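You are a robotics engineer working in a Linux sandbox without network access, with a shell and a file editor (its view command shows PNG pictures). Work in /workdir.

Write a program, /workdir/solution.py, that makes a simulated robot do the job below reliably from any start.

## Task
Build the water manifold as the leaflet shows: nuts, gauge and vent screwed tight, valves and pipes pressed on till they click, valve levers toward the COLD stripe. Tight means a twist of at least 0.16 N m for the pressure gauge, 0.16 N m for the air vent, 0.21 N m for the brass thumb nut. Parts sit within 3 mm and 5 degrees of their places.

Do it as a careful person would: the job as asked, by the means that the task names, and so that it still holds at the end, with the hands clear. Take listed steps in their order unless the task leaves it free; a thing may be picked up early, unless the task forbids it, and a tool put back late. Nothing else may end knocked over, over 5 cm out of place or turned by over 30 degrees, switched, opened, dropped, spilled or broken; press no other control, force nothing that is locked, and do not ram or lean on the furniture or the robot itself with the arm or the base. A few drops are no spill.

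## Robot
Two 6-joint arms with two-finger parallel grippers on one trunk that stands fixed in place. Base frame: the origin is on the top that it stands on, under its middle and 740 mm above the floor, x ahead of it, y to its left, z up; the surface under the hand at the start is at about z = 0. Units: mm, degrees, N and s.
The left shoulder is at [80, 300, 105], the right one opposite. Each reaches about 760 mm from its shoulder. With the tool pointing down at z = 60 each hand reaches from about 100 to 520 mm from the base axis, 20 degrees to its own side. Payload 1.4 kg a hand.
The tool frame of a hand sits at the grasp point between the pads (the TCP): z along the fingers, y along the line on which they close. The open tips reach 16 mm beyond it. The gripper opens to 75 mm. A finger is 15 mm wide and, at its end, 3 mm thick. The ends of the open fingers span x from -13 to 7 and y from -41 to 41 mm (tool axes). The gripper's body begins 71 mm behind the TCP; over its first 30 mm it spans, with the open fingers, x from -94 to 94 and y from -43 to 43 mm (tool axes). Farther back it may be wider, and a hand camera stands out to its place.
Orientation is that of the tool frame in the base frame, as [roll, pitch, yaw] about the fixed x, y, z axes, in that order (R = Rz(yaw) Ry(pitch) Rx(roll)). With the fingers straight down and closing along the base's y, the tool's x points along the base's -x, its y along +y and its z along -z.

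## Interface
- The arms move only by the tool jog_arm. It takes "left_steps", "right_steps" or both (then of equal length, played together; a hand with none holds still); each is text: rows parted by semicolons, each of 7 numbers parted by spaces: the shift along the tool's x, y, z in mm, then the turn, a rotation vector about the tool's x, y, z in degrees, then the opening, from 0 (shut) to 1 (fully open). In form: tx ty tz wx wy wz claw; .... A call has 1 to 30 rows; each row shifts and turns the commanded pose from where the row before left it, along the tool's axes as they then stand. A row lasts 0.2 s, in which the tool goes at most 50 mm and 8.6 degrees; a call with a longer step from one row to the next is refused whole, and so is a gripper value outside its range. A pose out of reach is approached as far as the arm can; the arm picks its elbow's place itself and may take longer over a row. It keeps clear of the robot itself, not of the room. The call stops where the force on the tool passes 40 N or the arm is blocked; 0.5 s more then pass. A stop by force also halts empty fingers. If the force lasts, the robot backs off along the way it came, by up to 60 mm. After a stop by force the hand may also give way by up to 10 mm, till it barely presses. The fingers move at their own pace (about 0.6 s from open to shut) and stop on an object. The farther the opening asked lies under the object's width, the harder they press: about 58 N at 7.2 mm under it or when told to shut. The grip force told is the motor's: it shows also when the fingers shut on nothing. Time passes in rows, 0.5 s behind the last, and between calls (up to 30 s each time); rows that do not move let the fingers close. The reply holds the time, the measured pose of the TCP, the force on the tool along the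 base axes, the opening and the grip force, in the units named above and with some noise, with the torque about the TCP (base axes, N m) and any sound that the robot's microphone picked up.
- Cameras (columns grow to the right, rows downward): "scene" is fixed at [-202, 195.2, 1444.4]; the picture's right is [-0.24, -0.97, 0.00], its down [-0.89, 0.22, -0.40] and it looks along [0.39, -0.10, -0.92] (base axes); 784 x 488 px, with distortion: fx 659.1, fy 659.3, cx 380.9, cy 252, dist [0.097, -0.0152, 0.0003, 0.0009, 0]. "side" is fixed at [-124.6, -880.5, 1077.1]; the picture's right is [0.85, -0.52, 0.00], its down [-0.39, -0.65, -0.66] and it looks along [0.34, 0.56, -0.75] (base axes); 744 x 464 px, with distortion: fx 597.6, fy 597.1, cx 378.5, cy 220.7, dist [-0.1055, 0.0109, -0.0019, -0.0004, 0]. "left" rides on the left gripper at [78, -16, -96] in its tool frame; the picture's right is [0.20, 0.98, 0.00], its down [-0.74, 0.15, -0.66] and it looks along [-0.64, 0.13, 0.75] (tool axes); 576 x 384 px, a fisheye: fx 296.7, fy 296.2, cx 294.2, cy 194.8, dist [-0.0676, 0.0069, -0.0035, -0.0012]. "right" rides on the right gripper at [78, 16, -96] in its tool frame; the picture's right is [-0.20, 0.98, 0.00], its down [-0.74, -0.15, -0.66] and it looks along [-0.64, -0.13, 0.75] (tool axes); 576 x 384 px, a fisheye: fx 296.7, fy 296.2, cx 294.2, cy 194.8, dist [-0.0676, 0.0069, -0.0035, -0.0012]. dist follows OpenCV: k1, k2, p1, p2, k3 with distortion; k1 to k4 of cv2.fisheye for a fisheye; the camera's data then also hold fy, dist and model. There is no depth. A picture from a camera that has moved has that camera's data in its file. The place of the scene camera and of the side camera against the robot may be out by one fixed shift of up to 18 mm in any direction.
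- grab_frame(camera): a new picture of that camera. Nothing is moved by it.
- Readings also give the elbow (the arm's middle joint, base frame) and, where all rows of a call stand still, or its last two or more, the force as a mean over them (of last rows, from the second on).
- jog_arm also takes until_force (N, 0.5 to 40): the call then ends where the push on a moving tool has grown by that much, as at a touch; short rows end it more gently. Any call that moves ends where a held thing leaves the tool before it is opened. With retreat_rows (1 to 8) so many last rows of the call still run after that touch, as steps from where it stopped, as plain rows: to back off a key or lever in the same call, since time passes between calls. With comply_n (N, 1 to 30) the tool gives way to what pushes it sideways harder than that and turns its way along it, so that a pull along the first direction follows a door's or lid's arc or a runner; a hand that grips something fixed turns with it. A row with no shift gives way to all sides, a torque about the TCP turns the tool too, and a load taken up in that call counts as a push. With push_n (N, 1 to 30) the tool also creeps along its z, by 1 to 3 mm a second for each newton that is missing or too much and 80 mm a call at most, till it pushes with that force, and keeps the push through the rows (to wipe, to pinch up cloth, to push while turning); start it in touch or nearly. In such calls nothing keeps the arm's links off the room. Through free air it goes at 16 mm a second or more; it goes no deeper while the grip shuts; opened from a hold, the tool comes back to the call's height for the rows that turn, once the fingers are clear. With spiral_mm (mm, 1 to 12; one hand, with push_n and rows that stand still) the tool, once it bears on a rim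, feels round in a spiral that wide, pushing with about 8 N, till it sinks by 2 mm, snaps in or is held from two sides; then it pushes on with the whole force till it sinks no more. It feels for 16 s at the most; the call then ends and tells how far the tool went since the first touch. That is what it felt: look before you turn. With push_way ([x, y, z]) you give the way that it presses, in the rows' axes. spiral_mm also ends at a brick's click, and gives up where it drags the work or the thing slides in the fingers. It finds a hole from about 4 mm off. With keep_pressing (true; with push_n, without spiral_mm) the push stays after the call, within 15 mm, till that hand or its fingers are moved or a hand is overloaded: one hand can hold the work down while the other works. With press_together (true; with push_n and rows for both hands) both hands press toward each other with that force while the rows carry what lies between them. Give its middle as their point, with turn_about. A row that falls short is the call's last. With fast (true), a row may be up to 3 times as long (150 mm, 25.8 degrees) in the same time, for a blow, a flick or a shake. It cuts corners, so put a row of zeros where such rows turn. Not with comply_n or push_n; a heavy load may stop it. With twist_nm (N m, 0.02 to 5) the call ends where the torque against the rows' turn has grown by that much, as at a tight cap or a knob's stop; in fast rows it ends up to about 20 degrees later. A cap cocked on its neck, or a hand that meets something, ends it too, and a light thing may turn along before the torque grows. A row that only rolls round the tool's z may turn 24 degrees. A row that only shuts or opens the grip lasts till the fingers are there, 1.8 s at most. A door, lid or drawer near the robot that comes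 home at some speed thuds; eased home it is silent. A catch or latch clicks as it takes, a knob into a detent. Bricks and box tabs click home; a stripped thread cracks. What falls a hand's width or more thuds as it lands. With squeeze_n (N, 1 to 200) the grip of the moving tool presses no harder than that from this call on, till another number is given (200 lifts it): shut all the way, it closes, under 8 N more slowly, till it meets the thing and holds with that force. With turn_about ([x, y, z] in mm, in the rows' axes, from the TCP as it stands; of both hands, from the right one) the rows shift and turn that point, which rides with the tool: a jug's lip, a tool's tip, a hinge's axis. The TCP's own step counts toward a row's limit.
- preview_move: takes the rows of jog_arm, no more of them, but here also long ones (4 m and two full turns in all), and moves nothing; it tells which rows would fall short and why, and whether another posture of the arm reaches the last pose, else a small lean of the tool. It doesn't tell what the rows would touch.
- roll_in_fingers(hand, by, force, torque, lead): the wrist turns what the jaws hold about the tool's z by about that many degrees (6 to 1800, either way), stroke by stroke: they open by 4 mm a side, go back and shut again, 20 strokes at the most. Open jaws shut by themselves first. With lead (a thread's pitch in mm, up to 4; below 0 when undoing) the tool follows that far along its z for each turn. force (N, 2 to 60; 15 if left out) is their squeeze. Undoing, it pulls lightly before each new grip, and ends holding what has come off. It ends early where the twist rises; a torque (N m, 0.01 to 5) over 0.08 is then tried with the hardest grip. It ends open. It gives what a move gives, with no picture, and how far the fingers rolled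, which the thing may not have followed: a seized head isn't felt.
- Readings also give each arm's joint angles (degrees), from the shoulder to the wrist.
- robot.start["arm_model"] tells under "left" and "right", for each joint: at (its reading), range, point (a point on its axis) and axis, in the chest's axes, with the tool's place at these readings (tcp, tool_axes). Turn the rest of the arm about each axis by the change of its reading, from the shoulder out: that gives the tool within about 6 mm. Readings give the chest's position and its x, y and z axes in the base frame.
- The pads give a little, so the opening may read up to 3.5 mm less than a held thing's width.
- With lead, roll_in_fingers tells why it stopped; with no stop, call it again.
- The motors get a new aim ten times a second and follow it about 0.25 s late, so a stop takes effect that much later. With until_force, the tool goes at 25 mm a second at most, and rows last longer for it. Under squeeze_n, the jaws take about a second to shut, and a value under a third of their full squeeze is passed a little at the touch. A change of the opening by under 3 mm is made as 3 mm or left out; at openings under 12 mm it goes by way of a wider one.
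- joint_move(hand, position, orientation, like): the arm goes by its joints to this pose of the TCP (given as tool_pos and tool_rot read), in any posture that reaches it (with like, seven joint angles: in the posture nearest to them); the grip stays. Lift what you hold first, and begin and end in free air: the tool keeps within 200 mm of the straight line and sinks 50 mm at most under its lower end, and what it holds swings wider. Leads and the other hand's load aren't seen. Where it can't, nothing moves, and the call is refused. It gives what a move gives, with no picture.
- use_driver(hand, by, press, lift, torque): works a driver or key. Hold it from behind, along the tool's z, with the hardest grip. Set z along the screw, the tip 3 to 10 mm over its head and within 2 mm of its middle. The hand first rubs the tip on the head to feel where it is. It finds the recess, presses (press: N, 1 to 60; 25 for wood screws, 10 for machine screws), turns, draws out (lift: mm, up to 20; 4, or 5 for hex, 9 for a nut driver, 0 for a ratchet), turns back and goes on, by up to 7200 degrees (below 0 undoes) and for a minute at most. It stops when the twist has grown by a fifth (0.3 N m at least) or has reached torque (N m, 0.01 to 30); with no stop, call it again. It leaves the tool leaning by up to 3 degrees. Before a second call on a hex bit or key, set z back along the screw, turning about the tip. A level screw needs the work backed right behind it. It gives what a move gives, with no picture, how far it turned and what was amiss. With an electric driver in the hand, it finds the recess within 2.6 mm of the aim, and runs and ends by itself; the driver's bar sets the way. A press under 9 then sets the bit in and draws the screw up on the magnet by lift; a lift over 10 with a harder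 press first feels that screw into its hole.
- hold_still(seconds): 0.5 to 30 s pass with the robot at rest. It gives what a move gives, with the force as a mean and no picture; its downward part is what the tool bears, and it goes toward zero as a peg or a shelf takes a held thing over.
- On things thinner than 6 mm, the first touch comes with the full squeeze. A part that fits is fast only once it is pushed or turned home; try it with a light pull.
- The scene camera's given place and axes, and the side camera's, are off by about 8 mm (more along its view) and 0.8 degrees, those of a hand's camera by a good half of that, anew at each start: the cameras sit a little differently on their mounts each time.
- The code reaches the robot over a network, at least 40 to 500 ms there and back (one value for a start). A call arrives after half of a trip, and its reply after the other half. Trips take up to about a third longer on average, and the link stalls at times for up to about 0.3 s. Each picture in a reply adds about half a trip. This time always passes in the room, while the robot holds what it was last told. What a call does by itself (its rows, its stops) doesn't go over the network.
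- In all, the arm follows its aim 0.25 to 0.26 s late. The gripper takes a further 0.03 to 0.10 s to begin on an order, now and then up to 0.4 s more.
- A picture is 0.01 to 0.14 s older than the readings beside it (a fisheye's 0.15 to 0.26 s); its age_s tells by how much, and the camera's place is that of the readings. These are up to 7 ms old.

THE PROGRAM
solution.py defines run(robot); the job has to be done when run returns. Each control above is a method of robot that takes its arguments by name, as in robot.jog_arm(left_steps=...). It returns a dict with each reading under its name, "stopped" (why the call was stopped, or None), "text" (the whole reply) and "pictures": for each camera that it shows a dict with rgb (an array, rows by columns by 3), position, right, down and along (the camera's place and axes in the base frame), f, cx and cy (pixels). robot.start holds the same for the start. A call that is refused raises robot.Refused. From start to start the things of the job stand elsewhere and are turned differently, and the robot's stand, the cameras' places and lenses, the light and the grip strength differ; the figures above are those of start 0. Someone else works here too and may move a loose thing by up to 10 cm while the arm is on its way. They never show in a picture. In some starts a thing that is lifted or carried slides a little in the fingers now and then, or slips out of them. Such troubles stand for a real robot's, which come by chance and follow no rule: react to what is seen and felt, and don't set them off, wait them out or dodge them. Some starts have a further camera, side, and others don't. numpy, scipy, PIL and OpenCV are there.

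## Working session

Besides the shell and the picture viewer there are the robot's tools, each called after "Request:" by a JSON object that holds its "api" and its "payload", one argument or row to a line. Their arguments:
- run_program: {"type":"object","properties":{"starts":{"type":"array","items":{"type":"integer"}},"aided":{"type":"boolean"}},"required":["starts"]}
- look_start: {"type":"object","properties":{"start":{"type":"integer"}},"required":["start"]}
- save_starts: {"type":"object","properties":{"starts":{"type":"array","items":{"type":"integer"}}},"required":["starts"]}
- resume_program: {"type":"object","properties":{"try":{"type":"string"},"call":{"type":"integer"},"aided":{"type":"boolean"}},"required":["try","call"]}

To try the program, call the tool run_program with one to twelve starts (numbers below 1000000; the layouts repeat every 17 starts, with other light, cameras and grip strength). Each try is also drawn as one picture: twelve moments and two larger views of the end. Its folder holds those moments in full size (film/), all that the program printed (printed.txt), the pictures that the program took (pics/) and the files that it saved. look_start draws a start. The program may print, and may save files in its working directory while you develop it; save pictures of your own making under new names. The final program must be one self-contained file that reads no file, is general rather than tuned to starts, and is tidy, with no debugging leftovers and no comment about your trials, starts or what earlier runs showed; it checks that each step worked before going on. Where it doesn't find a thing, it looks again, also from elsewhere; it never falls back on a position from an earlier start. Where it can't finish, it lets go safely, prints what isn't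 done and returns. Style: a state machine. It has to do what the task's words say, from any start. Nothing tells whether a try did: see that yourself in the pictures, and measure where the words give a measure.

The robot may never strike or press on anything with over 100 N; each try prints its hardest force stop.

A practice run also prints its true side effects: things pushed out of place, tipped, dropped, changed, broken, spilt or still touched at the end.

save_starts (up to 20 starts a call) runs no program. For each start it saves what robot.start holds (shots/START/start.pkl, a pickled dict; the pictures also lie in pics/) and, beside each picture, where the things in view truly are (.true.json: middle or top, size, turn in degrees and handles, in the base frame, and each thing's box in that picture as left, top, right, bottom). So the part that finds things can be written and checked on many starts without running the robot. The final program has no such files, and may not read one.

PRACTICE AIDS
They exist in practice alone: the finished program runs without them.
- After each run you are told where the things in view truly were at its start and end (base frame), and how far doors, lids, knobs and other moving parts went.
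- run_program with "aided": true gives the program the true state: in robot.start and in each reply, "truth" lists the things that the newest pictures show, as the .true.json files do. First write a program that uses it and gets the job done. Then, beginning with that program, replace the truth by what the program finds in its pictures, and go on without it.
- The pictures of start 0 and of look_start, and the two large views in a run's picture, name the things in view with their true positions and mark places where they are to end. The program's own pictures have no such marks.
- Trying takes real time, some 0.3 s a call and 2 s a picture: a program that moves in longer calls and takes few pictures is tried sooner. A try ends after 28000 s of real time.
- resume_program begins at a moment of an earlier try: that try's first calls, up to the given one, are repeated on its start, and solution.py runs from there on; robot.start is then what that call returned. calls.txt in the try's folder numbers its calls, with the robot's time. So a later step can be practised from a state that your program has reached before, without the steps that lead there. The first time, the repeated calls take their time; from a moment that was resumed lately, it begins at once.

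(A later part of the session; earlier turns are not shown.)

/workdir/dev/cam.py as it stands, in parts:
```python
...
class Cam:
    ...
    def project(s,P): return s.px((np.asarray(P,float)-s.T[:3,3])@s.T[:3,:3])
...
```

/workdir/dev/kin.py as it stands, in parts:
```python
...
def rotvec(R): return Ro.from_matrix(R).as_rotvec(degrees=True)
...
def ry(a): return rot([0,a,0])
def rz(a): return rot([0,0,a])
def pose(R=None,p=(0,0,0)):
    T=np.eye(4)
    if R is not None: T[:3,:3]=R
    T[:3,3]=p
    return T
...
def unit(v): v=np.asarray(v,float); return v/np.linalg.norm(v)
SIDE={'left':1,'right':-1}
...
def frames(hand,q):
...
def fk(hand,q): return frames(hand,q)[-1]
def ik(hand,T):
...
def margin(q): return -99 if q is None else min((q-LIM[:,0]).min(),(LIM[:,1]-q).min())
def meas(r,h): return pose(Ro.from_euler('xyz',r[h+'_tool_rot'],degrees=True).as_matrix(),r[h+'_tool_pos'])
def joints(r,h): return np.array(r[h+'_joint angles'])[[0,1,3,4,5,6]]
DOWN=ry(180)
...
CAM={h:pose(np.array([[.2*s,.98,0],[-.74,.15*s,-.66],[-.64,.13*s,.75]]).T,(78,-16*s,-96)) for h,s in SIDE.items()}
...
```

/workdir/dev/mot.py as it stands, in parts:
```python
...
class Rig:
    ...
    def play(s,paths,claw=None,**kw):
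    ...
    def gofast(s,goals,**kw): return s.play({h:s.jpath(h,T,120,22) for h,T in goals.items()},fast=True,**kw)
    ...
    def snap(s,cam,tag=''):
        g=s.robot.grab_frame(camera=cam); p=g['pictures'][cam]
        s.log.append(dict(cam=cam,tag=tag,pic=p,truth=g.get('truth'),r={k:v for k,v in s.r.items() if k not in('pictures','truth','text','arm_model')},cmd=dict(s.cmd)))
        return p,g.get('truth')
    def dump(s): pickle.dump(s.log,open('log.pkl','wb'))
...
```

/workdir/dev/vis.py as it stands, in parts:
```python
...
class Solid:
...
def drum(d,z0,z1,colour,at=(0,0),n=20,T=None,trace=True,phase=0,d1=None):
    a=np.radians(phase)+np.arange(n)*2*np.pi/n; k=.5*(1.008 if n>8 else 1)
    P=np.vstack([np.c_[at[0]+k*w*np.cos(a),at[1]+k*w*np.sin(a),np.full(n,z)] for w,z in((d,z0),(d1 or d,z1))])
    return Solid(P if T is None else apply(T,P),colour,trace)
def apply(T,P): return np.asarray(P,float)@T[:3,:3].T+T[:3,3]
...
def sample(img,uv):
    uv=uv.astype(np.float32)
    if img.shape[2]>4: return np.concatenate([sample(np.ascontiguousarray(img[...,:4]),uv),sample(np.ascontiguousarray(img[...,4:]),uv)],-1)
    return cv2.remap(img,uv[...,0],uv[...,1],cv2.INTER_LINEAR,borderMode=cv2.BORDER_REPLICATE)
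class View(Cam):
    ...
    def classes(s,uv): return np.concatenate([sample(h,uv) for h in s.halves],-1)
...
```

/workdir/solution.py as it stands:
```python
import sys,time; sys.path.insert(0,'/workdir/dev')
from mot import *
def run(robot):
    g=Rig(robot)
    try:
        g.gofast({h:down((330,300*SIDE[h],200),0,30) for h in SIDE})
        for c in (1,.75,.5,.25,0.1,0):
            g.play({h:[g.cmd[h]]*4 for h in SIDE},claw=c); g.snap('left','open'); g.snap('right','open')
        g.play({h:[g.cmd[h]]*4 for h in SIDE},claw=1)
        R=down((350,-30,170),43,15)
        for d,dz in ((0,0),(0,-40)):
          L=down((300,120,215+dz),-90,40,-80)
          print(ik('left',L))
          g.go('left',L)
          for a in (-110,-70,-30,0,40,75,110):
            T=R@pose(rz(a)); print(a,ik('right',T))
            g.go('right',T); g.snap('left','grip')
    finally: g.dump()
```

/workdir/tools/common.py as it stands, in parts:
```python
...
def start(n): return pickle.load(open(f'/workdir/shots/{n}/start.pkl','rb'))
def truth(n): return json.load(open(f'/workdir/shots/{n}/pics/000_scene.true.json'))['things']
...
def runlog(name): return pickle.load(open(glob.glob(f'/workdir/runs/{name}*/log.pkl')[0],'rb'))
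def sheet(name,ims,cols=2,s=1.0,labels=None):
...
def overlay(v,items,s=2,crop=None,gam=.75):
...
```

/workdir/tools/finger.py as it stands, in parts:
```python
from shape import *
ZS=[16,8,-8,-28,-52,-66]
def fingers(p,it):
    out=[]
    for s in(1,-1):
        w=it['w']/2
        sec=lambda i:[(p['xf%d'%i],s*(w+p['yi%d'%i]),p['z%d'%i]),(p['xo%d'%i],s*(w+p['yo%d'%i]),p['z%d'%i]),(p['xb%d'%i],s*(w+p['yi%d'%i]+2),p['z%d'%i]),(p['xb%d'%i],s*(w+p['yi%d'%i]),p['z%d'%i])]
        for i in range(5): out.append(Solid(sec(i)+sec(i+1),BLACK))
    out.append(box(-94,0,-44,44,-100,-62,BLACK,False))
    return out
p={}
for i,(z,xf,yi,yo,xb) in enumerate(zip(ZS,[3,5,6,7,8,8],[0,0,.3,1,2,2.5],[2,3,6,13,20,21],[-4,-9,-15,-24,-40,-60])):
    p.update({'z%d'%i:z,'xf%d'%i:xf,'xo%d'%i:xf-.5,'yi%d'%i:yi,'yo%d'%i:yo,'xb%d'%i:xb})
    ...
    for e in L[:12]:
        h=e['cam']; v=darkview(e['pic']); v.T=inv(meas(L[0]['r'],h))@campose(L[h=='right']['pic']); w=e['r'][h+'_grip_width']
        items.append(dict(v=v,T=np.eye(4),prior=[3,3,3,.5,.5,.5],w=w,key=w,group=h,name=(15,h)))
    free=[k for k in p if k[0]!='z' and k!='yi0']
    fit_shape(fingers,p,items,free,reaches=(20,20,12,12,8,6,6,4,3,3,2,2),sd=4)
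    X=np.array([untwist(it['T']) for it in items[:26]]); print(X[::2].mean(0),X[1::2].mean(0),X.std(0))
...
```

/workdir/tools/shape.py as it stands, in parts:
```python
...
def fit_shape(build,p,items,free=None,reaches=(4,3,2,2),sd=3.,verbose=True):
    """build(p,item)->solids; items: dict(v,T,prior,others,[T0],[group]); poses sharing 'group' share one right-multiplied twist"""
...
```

View /workdir/v/a.png

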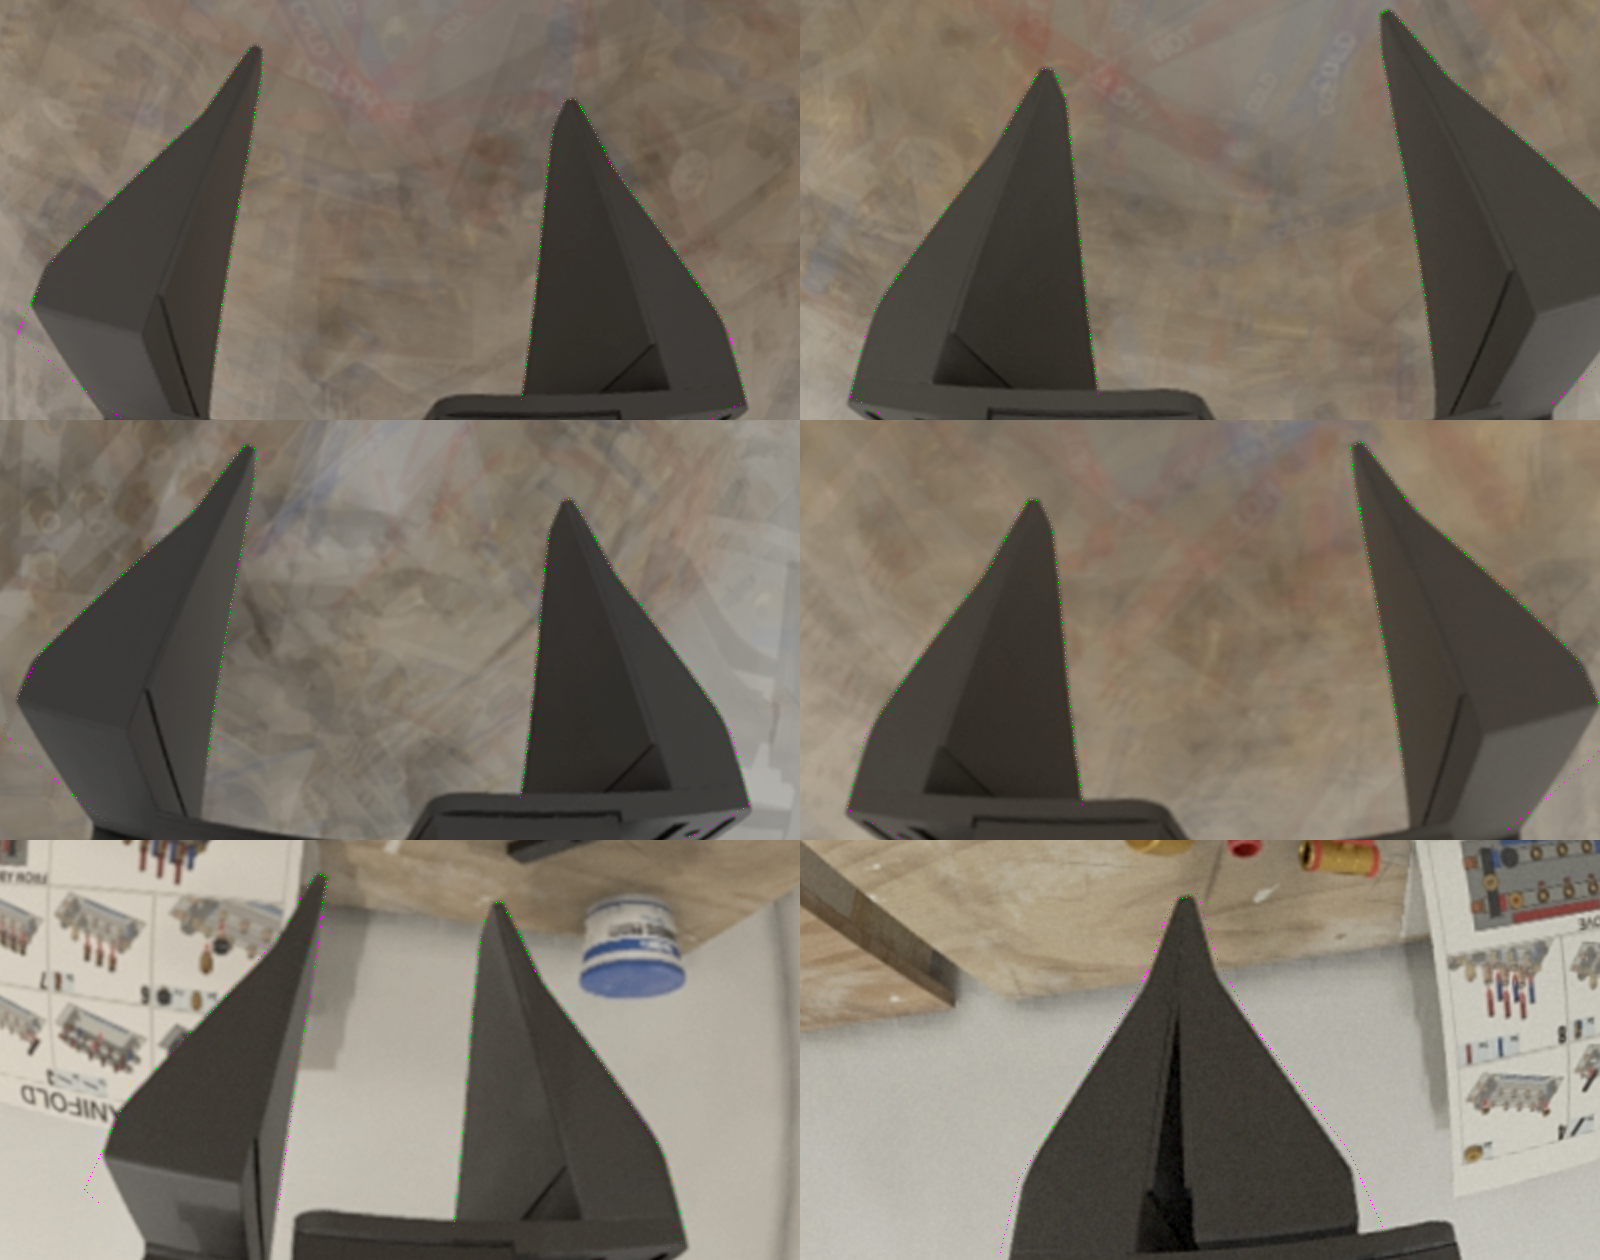

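```bash
cd /workdir/tools; python3 - <<'E'
s=open('finger.py').read()
s=s.replace("ZS=[16,8,-8,-28,-52,-66]","ZS=[16,10,-10,-28,-48,-66]")
s=s.replace("w=it['w']/2","w=it['w']/2*(1+p['k']/75)+(p['c']/2 if it['w']==0 else 0)")
s=s.replace("sec(i)+sec(i+1),BLACK))","sec(i)+sec(i+1),BLACK,i<4))")
s=s.replace("p={}","p={'k':0.,'c':0.}")
s=s.replace("w=e['r'][h+'_grip_width']","w={75:75,56:56.25,38:37.5,19:18.75,8:7.5,0:0}[e['r'][h+'_grip_width']]")
s=s.replace("free=[k for k in p if k[0]!='z' and k!='yi0']","free=[k for k in p if k not in('z0','z4','yi0') and k[-1]!='5']")
s=s.replace("[2,3,6,13,20,21],[-4,-9,-15,-24,-40,-60]","[2,3,6,13,21,22],[-4,-9,-22,-38,-55,-70]")
s=s.replace("reaches=(20,20,12,12,8,6,6,4,3,3,2,2),sd=4","reaches=(20,20,12,12,8,6,6,4,3,3,2,2,2,2),sd=3")
open('finger.py','w').write(s)
E
python3 finger.py | tail -3
cat > plate.py <<'E'
from shape import *
import finger
fp,mounts=pickle.load(open('finger.pkl','rb'))
FING=finger.fingers(fp,{'w':75})
def plate(p,it=None):
    t=p['t']; out=[box(-170,170,-78,78,0,t,GREY),box(-p['sl'],p['sl'],p['s0'],p['s1'],t,t+.3,RED),box(-p['sl'],p['sl'],-p['s1'],-p['s0'],t,t+.3,BLUE)]
    for s in(1,-1):
        x=s*p['x']; w=p['w']
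        out+=[box(x-w,x+w,-p['L'],p['L'],t,p['h0'],BLACK),
          Solid([(x+a*w,b*y,z) for a in(1,-1) for b in(1,-1) for y,z in((p['by'],p['h0']),(p['by'],p['bz']),(p['bt'],p['bh']))],BLACK),
          drum(p['sd'],p['bh'],p['sh'],GREY,(x,0))]
        for b in(1,-1):
            out.append(Solid([(x+a*w,b*y,z) for a in(1,-1) for y,z in((p['pi'],p['h0']),(p['pi'],p['pz']),(p['pt'],p['ph']),(p['L'],p['ph']),(p['L'],p['h0']))],BLACK))
            for a in(1,-1): out.append(box(x+a*p['ex0'],x+a*p['ex1'],b*p['ey0'],b*p['ey1'],p['ez0'],p['ez1'],BLACK))
    return out
P0=dict(t=4,sl=95,s0=59,s1=75,x=130,w=11,L=66,h0=12,by=25,bz=30,bt=22,bh=37,sd=8,sh=67,pi=56,pz=30,pt=61,ph=38,ex0=12,ex1=16,ey0=58,ey1=65,ez0=30,ez1=48)
def tpose(t,z=0): return pose(rz(t['yaw']),(*t['centre'][:2],z))
def coarse(v,S,T,others):
    # slide the model in the table plane for the best match of its coloured stripes
    g=np.array([(x,y,4.) for x in range(-90,91,10) for y in(67,-67)]); best=None
    for a in range(-8,9,2):
        sh=np.array([(x,y,0) for x in range(-60,61,4) for y in range(-60,61,4)],float)
        Q=apply(T@pose(rz(a)),g)[None]+sh[:,None]; c=v.classes(v.project(Q))
        sc=c[:,::2,RED].sum(1)+c[:,1::2,BLUE].sum(1)-np.linalg.norm(sh,axis=1)*.01; i=sc.argmax()
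        if best is None or sc[i]>best[0]: best=(sc[i],pose(None,sh[i])@T@pose(rz(a)))
    return best[1]
if __name__=='__main__':
    p=dict(P0); S=plate(p); items=[]
    for s in range(17,29):
        L=runlog('005_start%d'%s)
        for k,e in enumerate(L):
            if e['tag']!='plate': continue
            h=e['cam']; M=meas(e['r'],h); v=View(e['pic'],T=M@mounts[s,h]); v.cls=None
            T=tpose([t for t in truth(s%17) if 'backplate' in t['name']][0])
            oth=[(FING,M)]; r=fit(v,S,coarse(v,S,T,oth),[30,30,30,6,6,6],oth,(25,14,8,5,3,2))
            items.append(dict(s=s,k=k,T=r['T'],score=r['score'],n=r['n']))
    print(np.sort([i['score'] for i in items]))
    pickle.dump(items,open('plate0.pkl','wb'))
E
time python3 plate.py
```

```text
reach 2 rms 0.213 w 0.66
k=-0.29(0.32) c=-2.74(0.08) xf0=5.01(0.54) xo0=5.77(0.52) yo0=2.81(0.16) xb0=-4.03(0.64) z1=12.49(0.20) xf1=8.48(0.52) xo1=5.61(0.52) yi1=0.22(0.06) yo1=3.77(0.08) xb1=-9.63(0.58) z2=-8.39(0.21) xf2=10.27(0.52) xo2=5.39(0.52) yi2=0.84(0.05) yo2=7.48(0.09) xb2=-27.74(0.61) z3=-21.24(0.23) xf3=5.96(1.03) xo3=5.64(0.52) yi3=1.84(0.06) yo3=12.33(0.10) xb3=-39.74(0.66) xf4=6.14(1.28) xo4=5.50(0.53) yi4=3.48(0.11) yo4=23.77(0.14) xb4=-63.88(0.79)
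[-1.55 -0.58  0.96  0.18  0.14  0.01] [ 0.88 -1.31 -2.33  0.05  0.05  0.26] [3.86 2.93 4.27 0.27 0.27 0.31]
[0.48 0.53 0.53 0.54 0.54 0.54 0.55 0.55 0.55 0.56 0.56 0.56 0.56 0.56 0.57 0.57 0.57 0.57 0.58 0.58 0.58 0.58 0.58 0.58 0.59 0.59 0.59 0.59 0.59 0.59 0.59
 0.59 0.59 0.59 0.59 0.59 0.59 0.6  0.6  0.6  0.6  0.6  0.6  0.6  0.6  0.6  0.61 0.61 0.61 0.61 0.61 0.61 0.61 0.61 0.61 0.61 0.61 0.62 0.62 0.62 0.62 0.62
 0.62 0.62 0.62 0.62 0.62 0.62 0.62 0.63 0.63 0.63 0.63 0.63 0.63 0.63 0.63 0.63 0.63 0.63 0.63 0.64 0.64 0.64 0.64 0.64 0.64 0.64 0.65 0.65 0.65 0.65 0.65
 0.65 0.65 0.65 0.65 0.65 0.65 0.65 0.65 0.65 0.66 0.66 0.66 0.66 0.66 0.66 0.66 0.67 0.67 0.67 0.67 0.67 0.67 0.67 0.67 0.67 0.68 0.68 0.68 0.68 0.68 0.68
 0.68 0.68 0.68 0.69 0.69 0.69 0.69 0.69 0.69 0.69 0.69 0.69 0.69 0.7  0.7  0.7  0.7  0.7  0.7  0.7  0.7  0.7  0.7  0.71 0.71 0.71 0.71 0.71 0.72 0.72 0.72
 0.72 0.72 0.72 0.72 0.72 0.73 0.73 0.73 0.73 0.73 0.73 0.73 0.74 0.74 0.75 0.75 0.75 0.75 0.75 0.75 0.75 0.75 0.75 0.76 0.77 0.77 0.77 0.77 0.78 0.78 0.79
 0.81 0.85]
real	0m13.279s
user	0m13.089s
sys	0m0.503s
```

```bash
cd /workdir/tools; cat > plate2.py <<'E'
from plate import *
I=pickle.load(open('plate0.pkl','rb')); items=[]
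for s in range(17,29):
    L=runlog('005_start%d'%s)
    for i in I:
        if i['s']!=s: continue
        e=L[i['k']]; h=e['cam']; M=meas(e['r'],h); v=View(e['pic'],T=M@mounts[s,h]); v.cls=None
        v.halves=[(x*255).astype(np.uint8) for x in v.halves]; v.classes=lambda uv,v=v: np.concatenate([sample(h,uv) for h in v.halves],-1)/255.
        items.append(dict(v=v,T=i['T'],prior=[30,30,30,6,6,6],others=[(FING,M)],s=s,k=i['k'],h=h,r=e['r'],cmd=e['cmd']))
p=dict(P0)
fit_shape(plate,p,items,[k for k in p if k!='sh'],reaches=(4,3,3,2,2,2,2),sd=3)
out=[]
S=plate(p)
for it in items:
    r=fit(it['v'],S,it['T'],[30,30,30,6,6,6],it['others'],(2,2)); it['res']=r
    out.append(dict(s=it['s'],k=it['k'],h=it['h'],C=inv(it['v'].T)@r['T'],H=r['H'],score=r['score'],r=it['r'],cmd=it['cmd']))
pickle.dump((p,out),open('plate1.pkl','wb'))
print(np.sort([o['score'] for o in out])[::10])
sheet('a',[overlay(items[k]['v'],[items[k]['res']],2,(80,0,480,260)) for k in (0,5,11,40,77,130)],2)
E
time python3 plate2.py
```

```text
reach 4 rms 0.531 w 0.46
reach 3 rms 0.318 w 0.53
reach 3 rms 0.263 w 0.56
reach 2 rms 0.218 w 0.52
reach 2 rms 0.216 w 0.52
reach 2 rms 0.216 w 0.52
reach 2 rms 0.216 w 0.52
t=1.26(0.05) sl=95.19(0.03) s0=59.36(0.01) s1=75.16(0.01) x=128.44(0.02) w=10.76(0.01) L=61.99(0.03) h0=11.02(0.07) by=23.72(0.04) bz=30.92(0.14) bt=19.60(0.14) bh=35.34(0.07) sd=7.82(0.04) pi=51.62(0.04) pz=31.20(0.15) pt=55.66(0.19) ph=35.21(0.08) ex0=12.13(0.05) ex1=15.81(0.02) ey0=56.48(0.04) ey1=61.96(0.03) ez0=25.48(0.11) ez1=44.93(0.09)
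[0.71 0.76 0.78 0.79 0.8  0.81 0.82 0.83 0.83 0.84 0.85 0.85 0.86 0.87 0.88 0.88 0.9  0.91 0.93]
real	0m13.951s
user	0m12.544s
sys	0m1.694s
```

View /workdir/v/a.png

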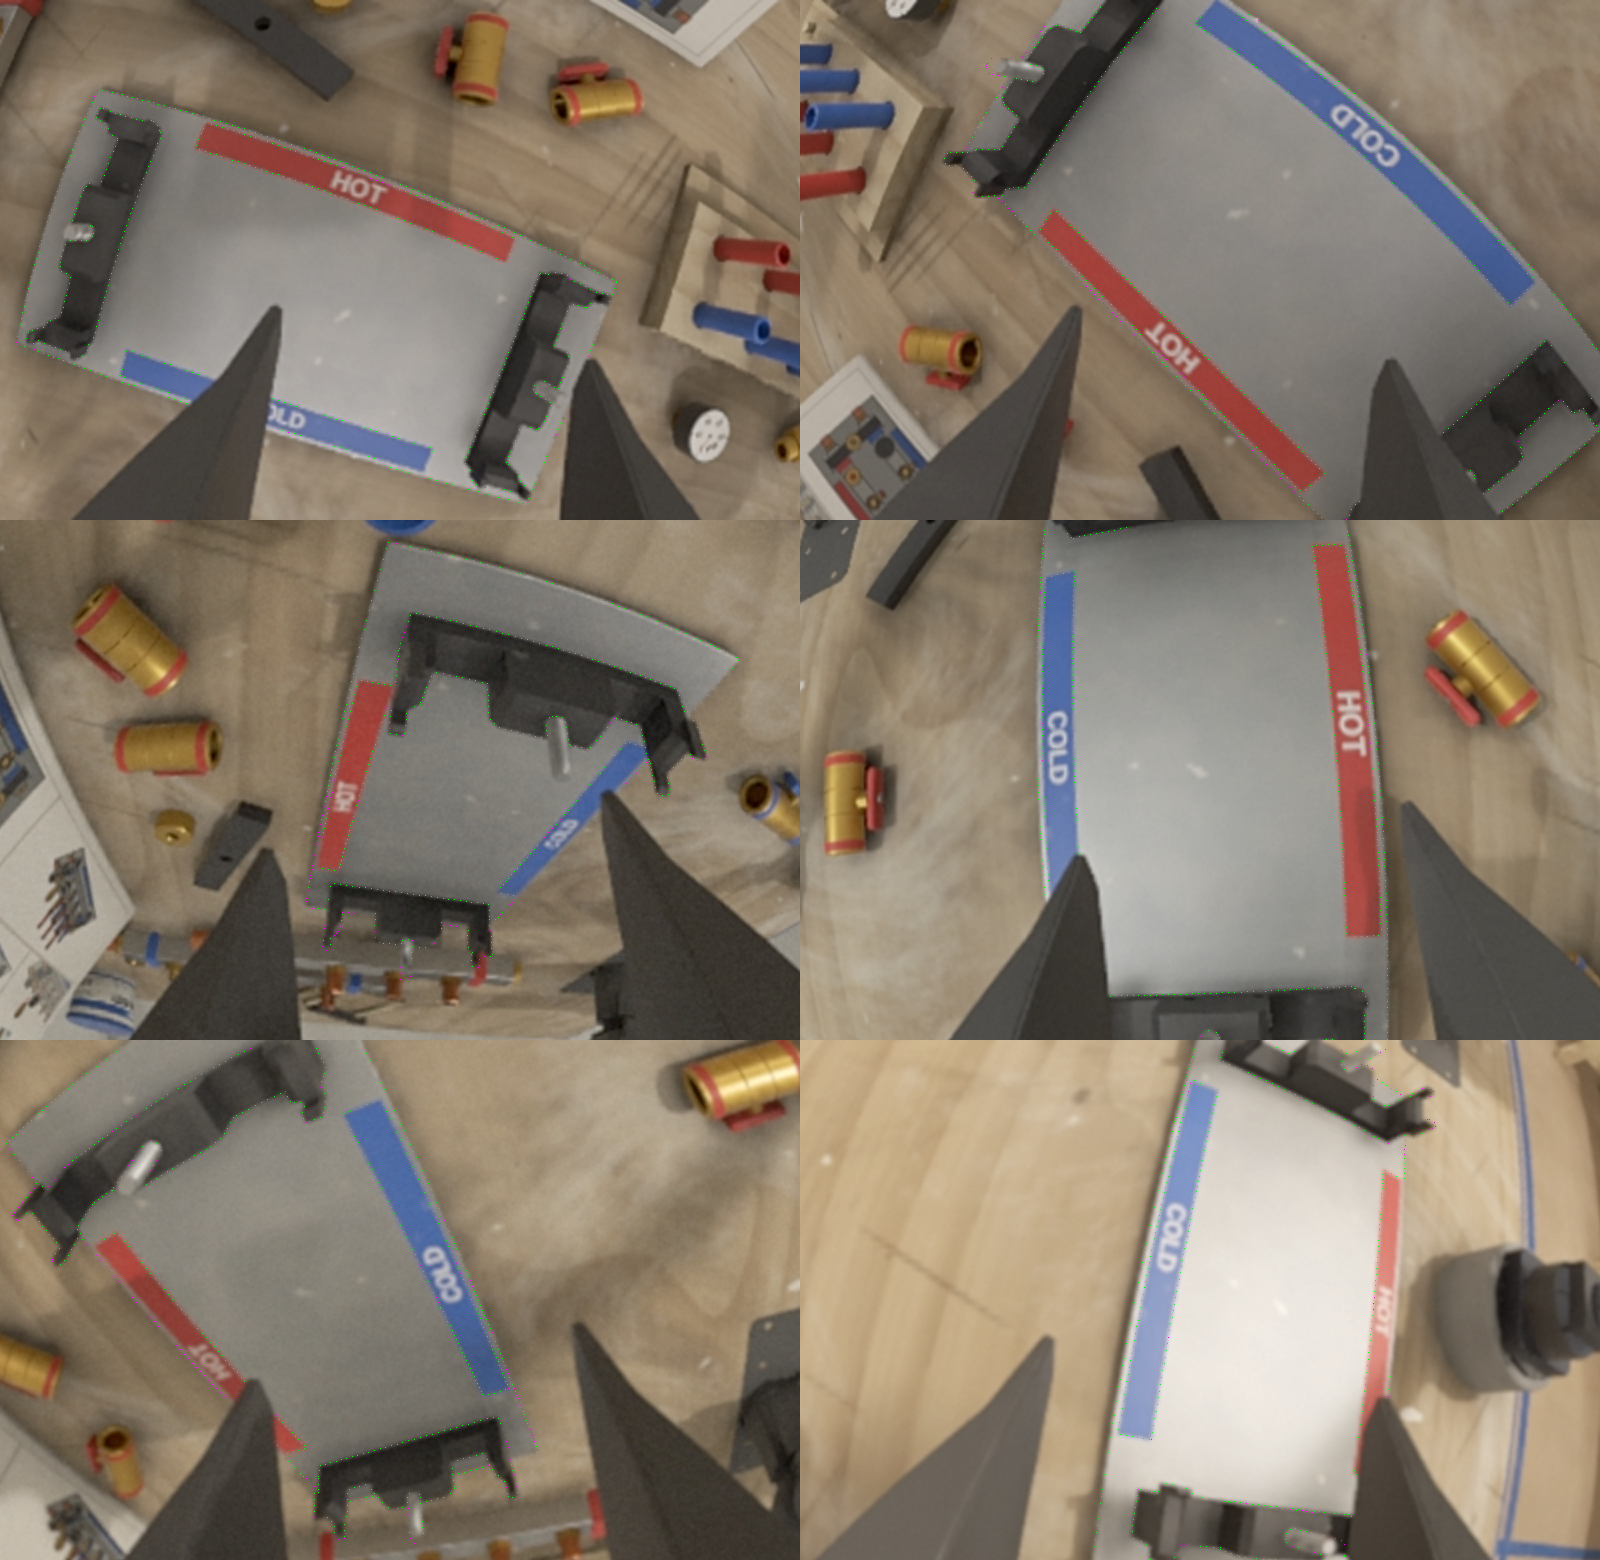

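```bash
cd /workdir/tools; python3 - <<'E'
s=open('plate2.py').read()
a=s.index("p=dict(P0)"); b=s.index("out=[]")
s=s[:a]+"p=dict(t=3,sl=95,s0=59.1,s1=75,x=128,w=10.9,L=61.8,h0=13,by=23.6,bz=33,bt=19.6,bh=37,sd=8,sh=67,pi=51.4,pz=33,pt=55.5,ph=37,ex0=12,ex1=15.8,ey0=56.3,ey1=61.8,ez0=27,ez1=46.7)\n"+s[b:]
s=s.replace("S=plate(p)","S=plate(p); S[0]=box(-169.5,169.5,-77.8,77.8,2,3,GREY)").replace("(2,2))","(3,2,2))")
open('plate2.py','w').write(s)
E
python3 plate2.py; python3 -c "
from plate import *
p,O=pickle.load(open('plate1.pkl','rb'))
for s in (17,18,25):
  T=tpose([t for t in truth(s%17) if 'backplate' in t['name']][0])
  for o in O:
    if o['s']!=s: continue
    h=o['h']; M=meas(o['r'],h); Tt=T@inv(o['C'])@inv(mounts[s,h]); q=joints(o['r'],h)
    print(s,h[0],q.round(0),'dq',(ik(h,Tt)-q).round(1),'dp',(Tt[:3,3]-M[:3,3]).round(1),'dr',rotvec(Tt[:3,:3]@M[:3,:3].T).round(1),'cmd',(q-ik(h,o['cmd'][h])).round(1))
"
```

```text
[0.72 0.76 0.78 0.79 0.8  0.81 0.81 0.82 0.83 0.84 0.85 0.85 0.86 0.87 0.87 0.88 0.89 0.9  0.92]
17 l [  61.    6.   90.   68.  114. -111.] dq [ 1.9 -0.4  1.1 -1.4  0.9  2. ] dp [-7.4 -6.7 -0.1] dr [-1.3 -1.   0.1] cmd [-0.1 -0.6  0.8 -0.9 -0.4  0.4]
17 l [ 47.   3.  96.  72.  91. -74.] dq [ 1.6 -1.3  1.7 -2.2  0.4  1.5] dp [-4.4 -6.7 -0.5] dr [-1.3 -1.3 -0. ] cmd [ 0.7  1.  -0.4 -0.6  0.5  0.1]
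17 l [34. -0. 95. 78. 80.  5.] dq [ 1.2 -2.2  2.7 -3.   0.1  1.1] dp [-3.2 -4.8 -2.4] dr [-1.4 -1.9 -0.1] cmd [ 0.5  0.9  0.2 -0.2  0.6 -0.3]
17 l [34. 28. 73. 83. 82. 45.] dq [ 0.6 -2.5  3.7 -4.1 -0.3  0.7] dp [-1.5 -5.4 -2. ] dr [-1.8 -2.1 -0. ] cmd [ 0.7 -0.6  0.9 -0.7 -0.3 -0.2]
17 l [ 54. -12.  93.  84. 100. -70.] dq [ 2.6 -1.1  1.3 -1.6  0.9  2.7] dp [-6.6 -7.  -0.3] dr [-1.5 -1.2  0.1] cmd [-0.1  0.9 -1.1 -0.2 -0.7  0.6]
17 l [23. 16. 90. 71. 62. 48.] dq [ 0.3 -2.5  3.6 -3.7 -0.4  0.3] dp [-3.2 -1.5 -1. ] dr [-1.4 -2.3 -0.1] cmd [ 0.1 -0.7  0.1  0.8  0.4 -1. ]
17 l [ 23.   1.  94.  76.  72. -46.] dq [ 0.6 -2.4  2.6 -2.8  0.2  0.8] dp [-1.8 -2.2 -0.1] dr [-1.  -2.1  0.1] cmd [-0.4  0.8 -0.7 -0.3 -0.7  0.3]
17 l [ 14. -45. 138.  46.  61. 102.] dq [ 1.1 -3.5  1.6 -1.2  0.5  1. ] dp [-6.3 -1.1  3.7] dr [-0.9 -2.5  0. ] cmd [-0.   0.2 -0.5  0.4  0.1 -0.8]
17 r [ 17.  -1. 109.  66.  48.  72.] dq [-1.2  1.6 -1.   1.9  0.3 -0.4] dp [ 3.5 -5.1 -4. ] dr [-1.   2.2 -0.8] cmd [-0.3 -0.8  0.7 -0.4  0.9 -0.2]
17 r [ 46.  -7. 104.  65.  86. -70.] dq [-1.1  0.7  0.3  1.   0.3 -0.2] dp [ 0.5 -8.6 -6. ] dr [-1.8  1.3 -0.9] cmd [-0.3  0.5  0.6  0.3 -0.2  0.5]
17 r [ 53.  29.  66.  82.  89. -67.] dq [-0.7  0.9 -0.4  1.4  0.8  0.4] dp [ 2.6 -7.9 -3.5] dr [-2.   0.6 -1. ] cmd [-0.5  0.2  0.9 -0.7 -0.5 -0.5]
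17 r [ 23.   9.  90.  72.  65. -92.] dq [-0.8  1.5 -0.9  1.8  0.3  0.3] dp [-0.5 -6.6 -5.1] dr [-1.2  2.2 -1. ] cmd [ 0.5  1.1 -0.6 -0.6  0.7  0.2]
17 r [ 46.  11.  92.  61.  79. -12.] dq [-0.8  0.6  0.3  1.3  0.5  0.2] dp [-0.1 -8.3 -5.3] dr [-1.9  1.3 -1. ] cmd [-0.6 -1.1  0.2  0.4 -0.6 -0.9]
17 r [ 58.  10.  81.  82. 101. -42.] dq [-0.8  0.3  1.1  0.6  0.6  0.3] dp [ 1.2 -8.  -5.3] dr [-1.9  0.6 -1.1] cmd [-0.2  0.4  1.3 -0.8 -0.3  0.6]
17 r [53. 37. 57. 85. 90. -3.] dq [-0.3  0.8 -0.   1.1  0.9  0.6] dp [ 0.9 -6.2 -4. ] dr [-2.   0.4 -0.9] cmd [ 0.4 -0.2 -0.4  0.3  0.4 -0.3]
17 r [  44.    7.   89.   62.   98. -110.] dq [-0.6  1.   0.1  1.1 -0.1 -0.1] dp [ 0.4 -5.5 -8.8] dr [-1.4  1.6 -0.6] cmd [ 0.7  0.9 -1.   0.9 -0.   1. ]
18 l [ 59.   4.  99.  71. 108. -77.] dq [ 0.1 -0.   1.  -0.5 -0.4  0.4] dp [-2.3  0.9 -4.9] dr [0.  0.6 0.4] cmd [-0.1 -0.5  0.6 -0.5 -0.6  0.8]
18 l [ 47.  11.  84.  80.  87. -56.] dq [-0.  -0.4  1.1 -0.7 -0.3  0.1] dp [-1.8  0.2 -3. ] dr [-0.3  0.3  0. ] cmd [ 0.6 -0.3  0.4 -0.3  0.4 -0.3]
18 l [ 55.   4.  99.  72. 109. -93.] dq [-0.  -0.   1.  -0.5 -0.4  0.4] dp [-2.   1.5 -5. ] dr [0.1 0.5 0.3] cmd [-0.2  0.6 -0.5  0.3 -0.4  0.9]
18 l [  56.  -13.  117.   66.  107. -101.] dq [ 0.  -0.1  1.  -0.4 -0.5  0.1] dp [-2.3  1.1 -4.7] dr [ 0.1  0.5 -0. ] cmd [-0.2  0.3 -0.6  0.3  0.5  0.7]
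18 l [28.  4. 97. 74. 84. -9.] dq [-0.1 -0.5  1.  -0.7 -0.7 -0.1] dp [-1.4 -0.  -2. ] dr [-0.7  0.1 -0. ] cmd [ 0.5 -0.5  0.8 -0.6  0.6 -0.4]
18 l [  42.  -20.  124.   58.   93. -103.] dq [-0.2 -0.4  0.9 -0.4 -0.5 -0.1] dp [-1.7  1.  -3.3] dr [-0.3  0.3  0. ] cmd [-0.3  0.4 -0.6  0.6 -0.2  0.4]
18 l [  29.  -16.  114.   66.   79. -103.] dq [-0.2 -0.5  0.8 -0.4 -0.5 -0.2] dp [-1.4  0.1 -2.1] dr [-0.4  0.1 -0.1] cmd [ 0.6 -0.7  1.1 -0.8  0.6 -0.3]
18 l [ 45.  -3.  98.  80.  97. -84.] dq [ 0.2 -0.2  0.7 -0.3 -0.1  0.4] dp [-2.   0.2 -2.5] dr [-0.   0.3  0.2] cmd [-0.4 -0.9  1.3 -0.8 -0.5 -0.5]
18 r [39. 11. 96. 51. 65. 34.] dq [ 0.   1.2 -1.   1.8  1.9  0.1] dp [ 1.5 -4.4 -6.7] dr [-2.7  0.6 -0.7] cmd [-0.4 -0.5  1.2 -0.9  0.6 -0.4]
18 r [18. 19. 91. 76. 34. 79.] dq [ 0.3  1.6 -1.3  1.2  1.9  0.4] dp [ 2.6  0.5 -8.7] dr [-2.4  1.2  0.2] cmd [ 0.1 -0.7  0.6 -0.4  0.8 -0.4]
18 r [24. 41. 70. 80. 33. 63.] dq [-0.   2.2 -3.   2.7  2.1  0.2] dp [ 3.7 -0.8 -6.9] dr [-2.7  1.   0.3] cmd [-0.3 -0.8  1.4 -1.4  0.5  1.2]
18 r [ 57.  27.  62.  83.  85. -34.] dq [-0.1  1.4 -1.   1.7  2.2  0.3] dp [ 4.1 -6.3 -3.9] dr [-2.9 -0.6 -0.7] cmd [-0.3  1.3 -0.1  0.4 -0.4  0.4]
18 r [ 37.  21.  71.  79.  72. -90.] dq [-0.   1.5 -1.3  1.8  2.3  0.1] dp [ 3.2 -6.5 -4.5] dr [-2.9  0.1 -0.4] cmd [ 0.5  0.9 -0.6 -0.1  0.5  0.8]
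18 r [ 48.  11.  92.  66.  77. -26.] dq [-0.2  1.3 -0.6  1.5  2.3  0.5] dp [ 3.2 -7.2 -4.4] dr [-3.  -0.1 -1. ] cmd [-0.3  0.9 -0.7  0.2 -0.4 -0.7]
18 r [ 64.  34.  59.  80.  96. -20.] dq [ 0.   1.3 -1.4  1.8  2.1  0.2] dp [ 3.8 -4.6 -1.6] dr [-2.5 -1.2 -0.4] cmd [-0.3 -0.4  0.9 -0.5 -0.4 -0.3]
18 r [ 40. -17. 112.  63.  71. -23.] dq [-0.2  1.   0.4  0.8  2.2  0.2] dp [ 1.8 -7.3 -7.7] dr [-3.   0.4 -1. ] cmd [ 0.8  0.4 -1.5  0.9  1.2  0.6]
25 l [ 25.   2. 115.  68.  56.  79.] dq [ 2.1 -4.7  4.6 -6.3  1.8  2.9] dp [-5.6 -3.9 -4.7] dr [-0.4 -5.   0.3] cmd [-0.2 -0.7  0.8 -0.3  0.8 -0.4]
25 l [ 24. -12. 114.  75.  54. 107.] dq [ 2.8 -5.5  4.1 -5.5  2.   3.4] dp [-8.5 -3.9 -0.3] dr [-0.8 -5.1  0.2] cmd [ 0.2  0.8  0.6 -0.6  0.2 -0.9]
25 l [  9. -17. 123.  83.  47.  83.] dq [ 1.3 -5.1  3.4 -4.   1.5  2.1] dp [-7.5  0.2 -6.2] dr [ 0.9 -4.6  0. ] cmd [ 0.5  0.4 -0.9 -0.7  0.8  1.1]
25 l [ 18.   7. 113.  85.  46.  24.] dq [ 1.5 -4.6  4.8 -6.8  1.2  2.8] dp [ -7.6  -1.6 -12.3] dr [ 0.2 -5.  -0.1] cmd [-0.5 -0.7  0.8  0.6  0.6  0.7]
25 l [  5.   1. 120.  78.  42.  99.] dq [ 0.5 -4.5  4.6 -5.3  1.4  0.4] dp [-9.1  0.9 -7.8] dr [ 0.9 -5.1 -0.6] cmd [ 0.5  0.8 -0.8  0.4  0.6 -0.5]
25 l [ 17.   5. 117.  78.  37.  82.] dq [ 1.1 -5.1  5.3 -7.2  1.3  2.6] dp [-9.9 -0.5 -8.9] dr [ 0.1 -5.1 -0. ] cmd [-0.2 -0.4  0.5  0.3  0.6  0.6]
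25 l [ 32.   9. 104.  83.  52.  22.] dq [ 2.4 -4.2  4.7 -7.2  1.2  3.7] dp [ -6.5  -6.  -10.4] dr [-0.9 -4.9  0.2] cmd [-0.4 -0.3  0.4 -0.4 -0.4  0.7]
25 l [ 17. -10. 112.  77.  50. 112.] dq [ 1.9 -5.5  4.1 -5.2  1.7  2.6] dp [-8.7 -2.  -0.7] dr [ 0.  -5.1  0.2] cmd [ 0.3  0.5 -0.2  0.1  0.3 -0.5]
25 r [ 44.   7.  97.  73.  68. -93.] dq [-0.1 -0.1  1.  -0.9 -0.6  0.1] dp [-1.   0.7 -3.3] dr [ 0.5  0.3 -0.2] cmd [-0.1 -0.8  0.7 -0.3  0.4  0.6]
25 r [ 36.  -3.  96.  82.  66. -82.] dq [ 0.  -0.4  0.8 -0.8 -0.6  0.1] dp [-1.2  1.7 -1.9] dr [0.7 0.2 0. ] cmd [ 0.4  0.2  0.4 -0.1  0.7 -0.6]
25 r [ 18.  -3. 124.  79.  33.  64.] dq [-0.5 -0.3  0.8 -1.2 -0.9 -0.5] dp [ 1.6 -0.4 -0.2] dr [ 1.3 -0.8 -0.6] cmd [ 0.1  0.6 -1.   0.9  0.9 -1. ]
25 r [ 38.  17. 100.  80.  48.  26.] dq [-0.4  0.   0.7 -1.3 -0.8 -0. ] dp [ 2.3  1.2 -2. ] dr [ 1.   0.  -0.6] cmd [-0.5 -0.8  0.8 -0.4 -0.8  0.3]
25 r [ 14. -12. 110.  80.  33.  68.] dq [-0.2 -0.7  0.5 -0.5 -0.9 -0.3] dp [-1.3 -0.3  2.3] dr [ 1.1 -0.7 -0. ] cmd [ 0.1  0.8 -1.1  0.2  1.  -1. ]
25 r [ 19. -18. 121.  79.  42.  53.] dq [-0.5 -0.5  0.5 -0.5 -0.9 -0.3] dp [ 0.2 -0.1  1.7] dr [ 1.1 -0.4 -0.4] cmd [-0.8  0.5 -0.7  1.3 -0.6 -0.6]
```

```bash
cd /workdir/tools; cat > ard.py <<'E'
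from plate import *
from scipy.optimize import minimize
def adj(T):
    "twist (mm,deg) in frame b -> frame a, T = a_T_b"
    R=T[:3,:3]; p=T[:3,3]; A=np.zeros((6,6)); A[:3,:3]=R; A[3:,3:]=R
    A[:3,3:]=np.radians(1)*np.cross(p,R.T).T
    return A
AX=[(2,-1,1),(1,1,0),(1,1,0),(1,1,0),(0,-1,1),(2,-1,1)]
def jac(h,q):
    F=frames(h,q); p=F[-1][:3,3]; J=np.zeros((6,6))
    for i,(a,sg,m) in enumerate(AX):
        w=F[i][:3,a]*sg*(SIDE[h] if m else 1); J[:3,i]=np.radians(1)*np.cross(w,p-F[i][:3,3]); J[3:,i]=w
    return J,F
def grav(h,q):
    J,F=jac(h,q); ms=[(1,1.3,(0,0,130)),(2,1.0,(-50,0,130)),(3,.45,(0,0,50)),(4,.4,(0,0,20)),(5,.75,(5,0,75))]; t=np.zeros(6)
    for k,m,c in ms:
        c=apply(F[k],c)
        for i in range(k+1): t[i]+=J[3:,i]@np.cross(c-F[i][:3,3],[0,0,-9.81*m])/1000
    return t
def feats(h,q,qc,M,Tp):
    J,F=jac(h,q); p=M[:3,3]; R=M[:3,:3]; f={}; I=np.eye(6); blk=lambda R:np.kron(np.eye(2),R)
    t=grav(h,q); q0=np.array([0,25,75,81,90,0]); t0=grav(h,q0); J0,F0=jac(h,q0)
    for i in range(6):
        f['off%d'%i]=J[:,[i]]
        Jn=J[:,[i]].copy(); Jn[:3]=0; f['offR%d'%i]=Jn
        Jn=J[:,[i]].copy(); Jn[:3]-=J0[:3,[i]]; f['off0%d'%i]=Jn
        f['scale%d'%i]=J[:,[i]]*(q[i]-q0[i])/60
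        f['play%d'%i]=J[:,[i]]*np.clip((q-qc)[i]/.5,-1,1)
    for i in (1,2,3,4): f['grav%d'%i]=J[:,[i]]*(t[i]-t0[i]); Jn=f['grav%d'%i].copy(); Jn[:3]=0; f['gravR%d'%i]=Jn
    f['baseT']=I[:,:3]; f['baseR']=I[:,3:5]; f['baseRz']=I[:,5:]
    f['baseRR']=adj(pose(None,F[0][:3,3]-p))[:,3:5]
    f['toolT']=blk(R)[:,:3]; f['toolR']=blk(R)[:,3:]
    f['armT']=blk(F[0][:3,:3])[:,:3]; f['armRx']=blk(F[0][:3,:3])[:,3:4]
    f['camR']=adj(pose(R,R@CAM[h][:3,3]))[:,3:]
    f['plate']=adj(pose(None,Tp[:3,3]-p))[:,[0,1,5]]
    d=(p-F0[-1][:3,3])/300
    f['linT']=np.hstack([I[:,:3]*x for x in d]); f['linR']=np.hstack([I[:,3:]*x for x in d])
    return f
def load():
    p,O=pickle.load(open('plate1.pkl','rb')); G={}
    for o in O:
        s,h=o['s'],o['h']; T=tpose([t for t in truth(s%17) if 'backplate' in t['name']][0])
        M=meas(o['r'],h); Tt=T@inv(o['C'])@inv(mounts[s,h]); q=joints(o['r'],h); M=fk(h,q)*0+M
        y=np.r_[Tt[:3,3]-M[:3,3],rotvec(Tt[:3,:3]@M[:3,:3].T)]
        A=adj(pose(T[:3,:3],T[:3,3]-Tt[:3,3])); cov=A@np.linalg.inv(o['H'])@A.T
        G.setdefault((s,h),[]).append((y,cov,feats(h,q,ik(h,o['cmd'][h]),M,T)))
    return G
if __name__=='__main__':
    from scipy.linalg import block_diag
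    G=load(); names=list(next(iter(G.values()))[0][2]); D=[]
    for g in G.values():
        n=len(g); K=[(lambda F:F@F.T)(np.vstack([x[2][k] for x in g])) for k in names]
        K+=[block_diag(*[x[1] for x in g]),np.kron(np.eye(n),np.diag([1,1,1,0,0,0])),np.kron(np.eye(n),np.diag([0,0,0,1,1,1]))]
        D.append((np.concatenate([x[0] for x in g]),np.array(K)))
    names+=['meas','nT','nR']
    def f(l):
        v=np.exp(2*l); c=0; gr=0
        for y,K in D:
            C=np.tensordot(v,K,1); Ci=np.linalg.inv(C); a=Ci@y
            c+=.5*y@a+.5*np.linalg.slogdet(C)[1]; gr=gr+np.tensordot(K,Ci-np.outer(a,a),2)*v
        return c,gr
    r=minimize(f,np.full(len(names),-1.),jac=True,method='L-BFGS-B',bounds=[(-6,3)]*len(names)); print(r.fun)
    print({k:round(float(np.exp(l)),2) for k,l in zip(names,r.x) if l>-4})
E
time python3 ard.py
```

```text
502.0742982074425
{'off0': 0.15, 'play0': 0.28, 'off1': 0.35, 'off01': 0.34, 'play1': 0.18, 'off2': 0.2, 'off03': 2.52, 'off4': 0.59, 'offR4': 0.4, 'off04': 0.69, 'play4': 0.27, 'off05': 1.73, 'scale5': 0.12, 'play5': 0.72, 'grav2': 0.06, 'grav3': 0.58, 'gravR4': 0.17, 'baseRR': 0.28, 'plate': 0.26, 'linT': 1.13, 'nT': 1.13, 'nR': 0.34}
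real	0m1.729s
user	0m2.659s
sys	0m0.066s
```

```bash
cd /workdir; python3 - <<'E'
s=open('solution.py').read()
open('solution.py','w').write('''import sys,time; sys.path.insert(0,'/workdir/dev')
from mot import *
PTS=np.array([[0,41,16],[0,-41,16],[-94,43,-71],[-94,-43,-71],[94,43,-96],[94,-43,-96],[-44,0,-166]])
def safe(h,q):
    if margin(q)<3: return False
    T=fk(h,q); P=PTS@T[:3,:3].T+T[:3,3]
    return P[:,2].min()>100 and P[:,0].max()<520 and P[:,1].max()<420 and (np.hypot(P[:,0],P[:,1])>170).all() and (P[:,1]*SIDE[h]>-150).all() and P[:,0].min()>60
def pathok(h,a,b): return all(safe(h,a+(b-a)*t) for t in np.linspace(.15,1,7))
def run(robot):
    g=Rig(robot)
    tr=robot.start['truth']; pc=np.array([x for x in tr if 'backplate' in x['name']][0]['centre'],float); pc[2]=5
    rng=np.random.default_rng(int(pc[0]))
    park={h:np.array([0,-55,125,35,90,0.]) for h in SIDE}
    try:
        g.gofast({h:fk(h,park[h]) for h in SIDE})
        for h in SIDE:
            q=park[h]
            for k in range(14):
                aim=pc+rng.normal(0,25,3)*[1,1,0]
                best=None
                for i in range(2500):
                    R=rz(rng.uniform(-180,180))@ry(-rng.uniform(-20,70))@rz(rng.uniform(-180,180))@DOWN
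                    d=unit(R@CAM[h][:3,:3]@[0,-.2,1])
                    if d[2]>-.5: continue
                    dist=rng.uniform(200,340+i*.2)
                    T=pose(R,aim-d*dist-R@CAM[h][:3,3]); q1=ik(h,T)
                    if q1 is None or not safe(h,q1) or not pathok(h,q,q1) or not pathok(h,park[h],q1): continue
                    best=q1; break
                if best is None: continue
                q=best; g.gofast({h:fk(h,q)})
                if k<3: g.snap(h,'early')
                g.r=robot.hold_still(seconds=.5); g.snap(h,'plate')
                if k in (4,9):
                    for j in range(7):
                        g.play({h:[fk(h,q+rng.normal(0,1,6)*[.6,.6,.6,1.2,1.2,1.5])]*3}); g.snap(h,'small')
            g.gofast({h:fk(h,park[h])})
    finally: g.dump()
''')
E
```

```text
(no output)
```

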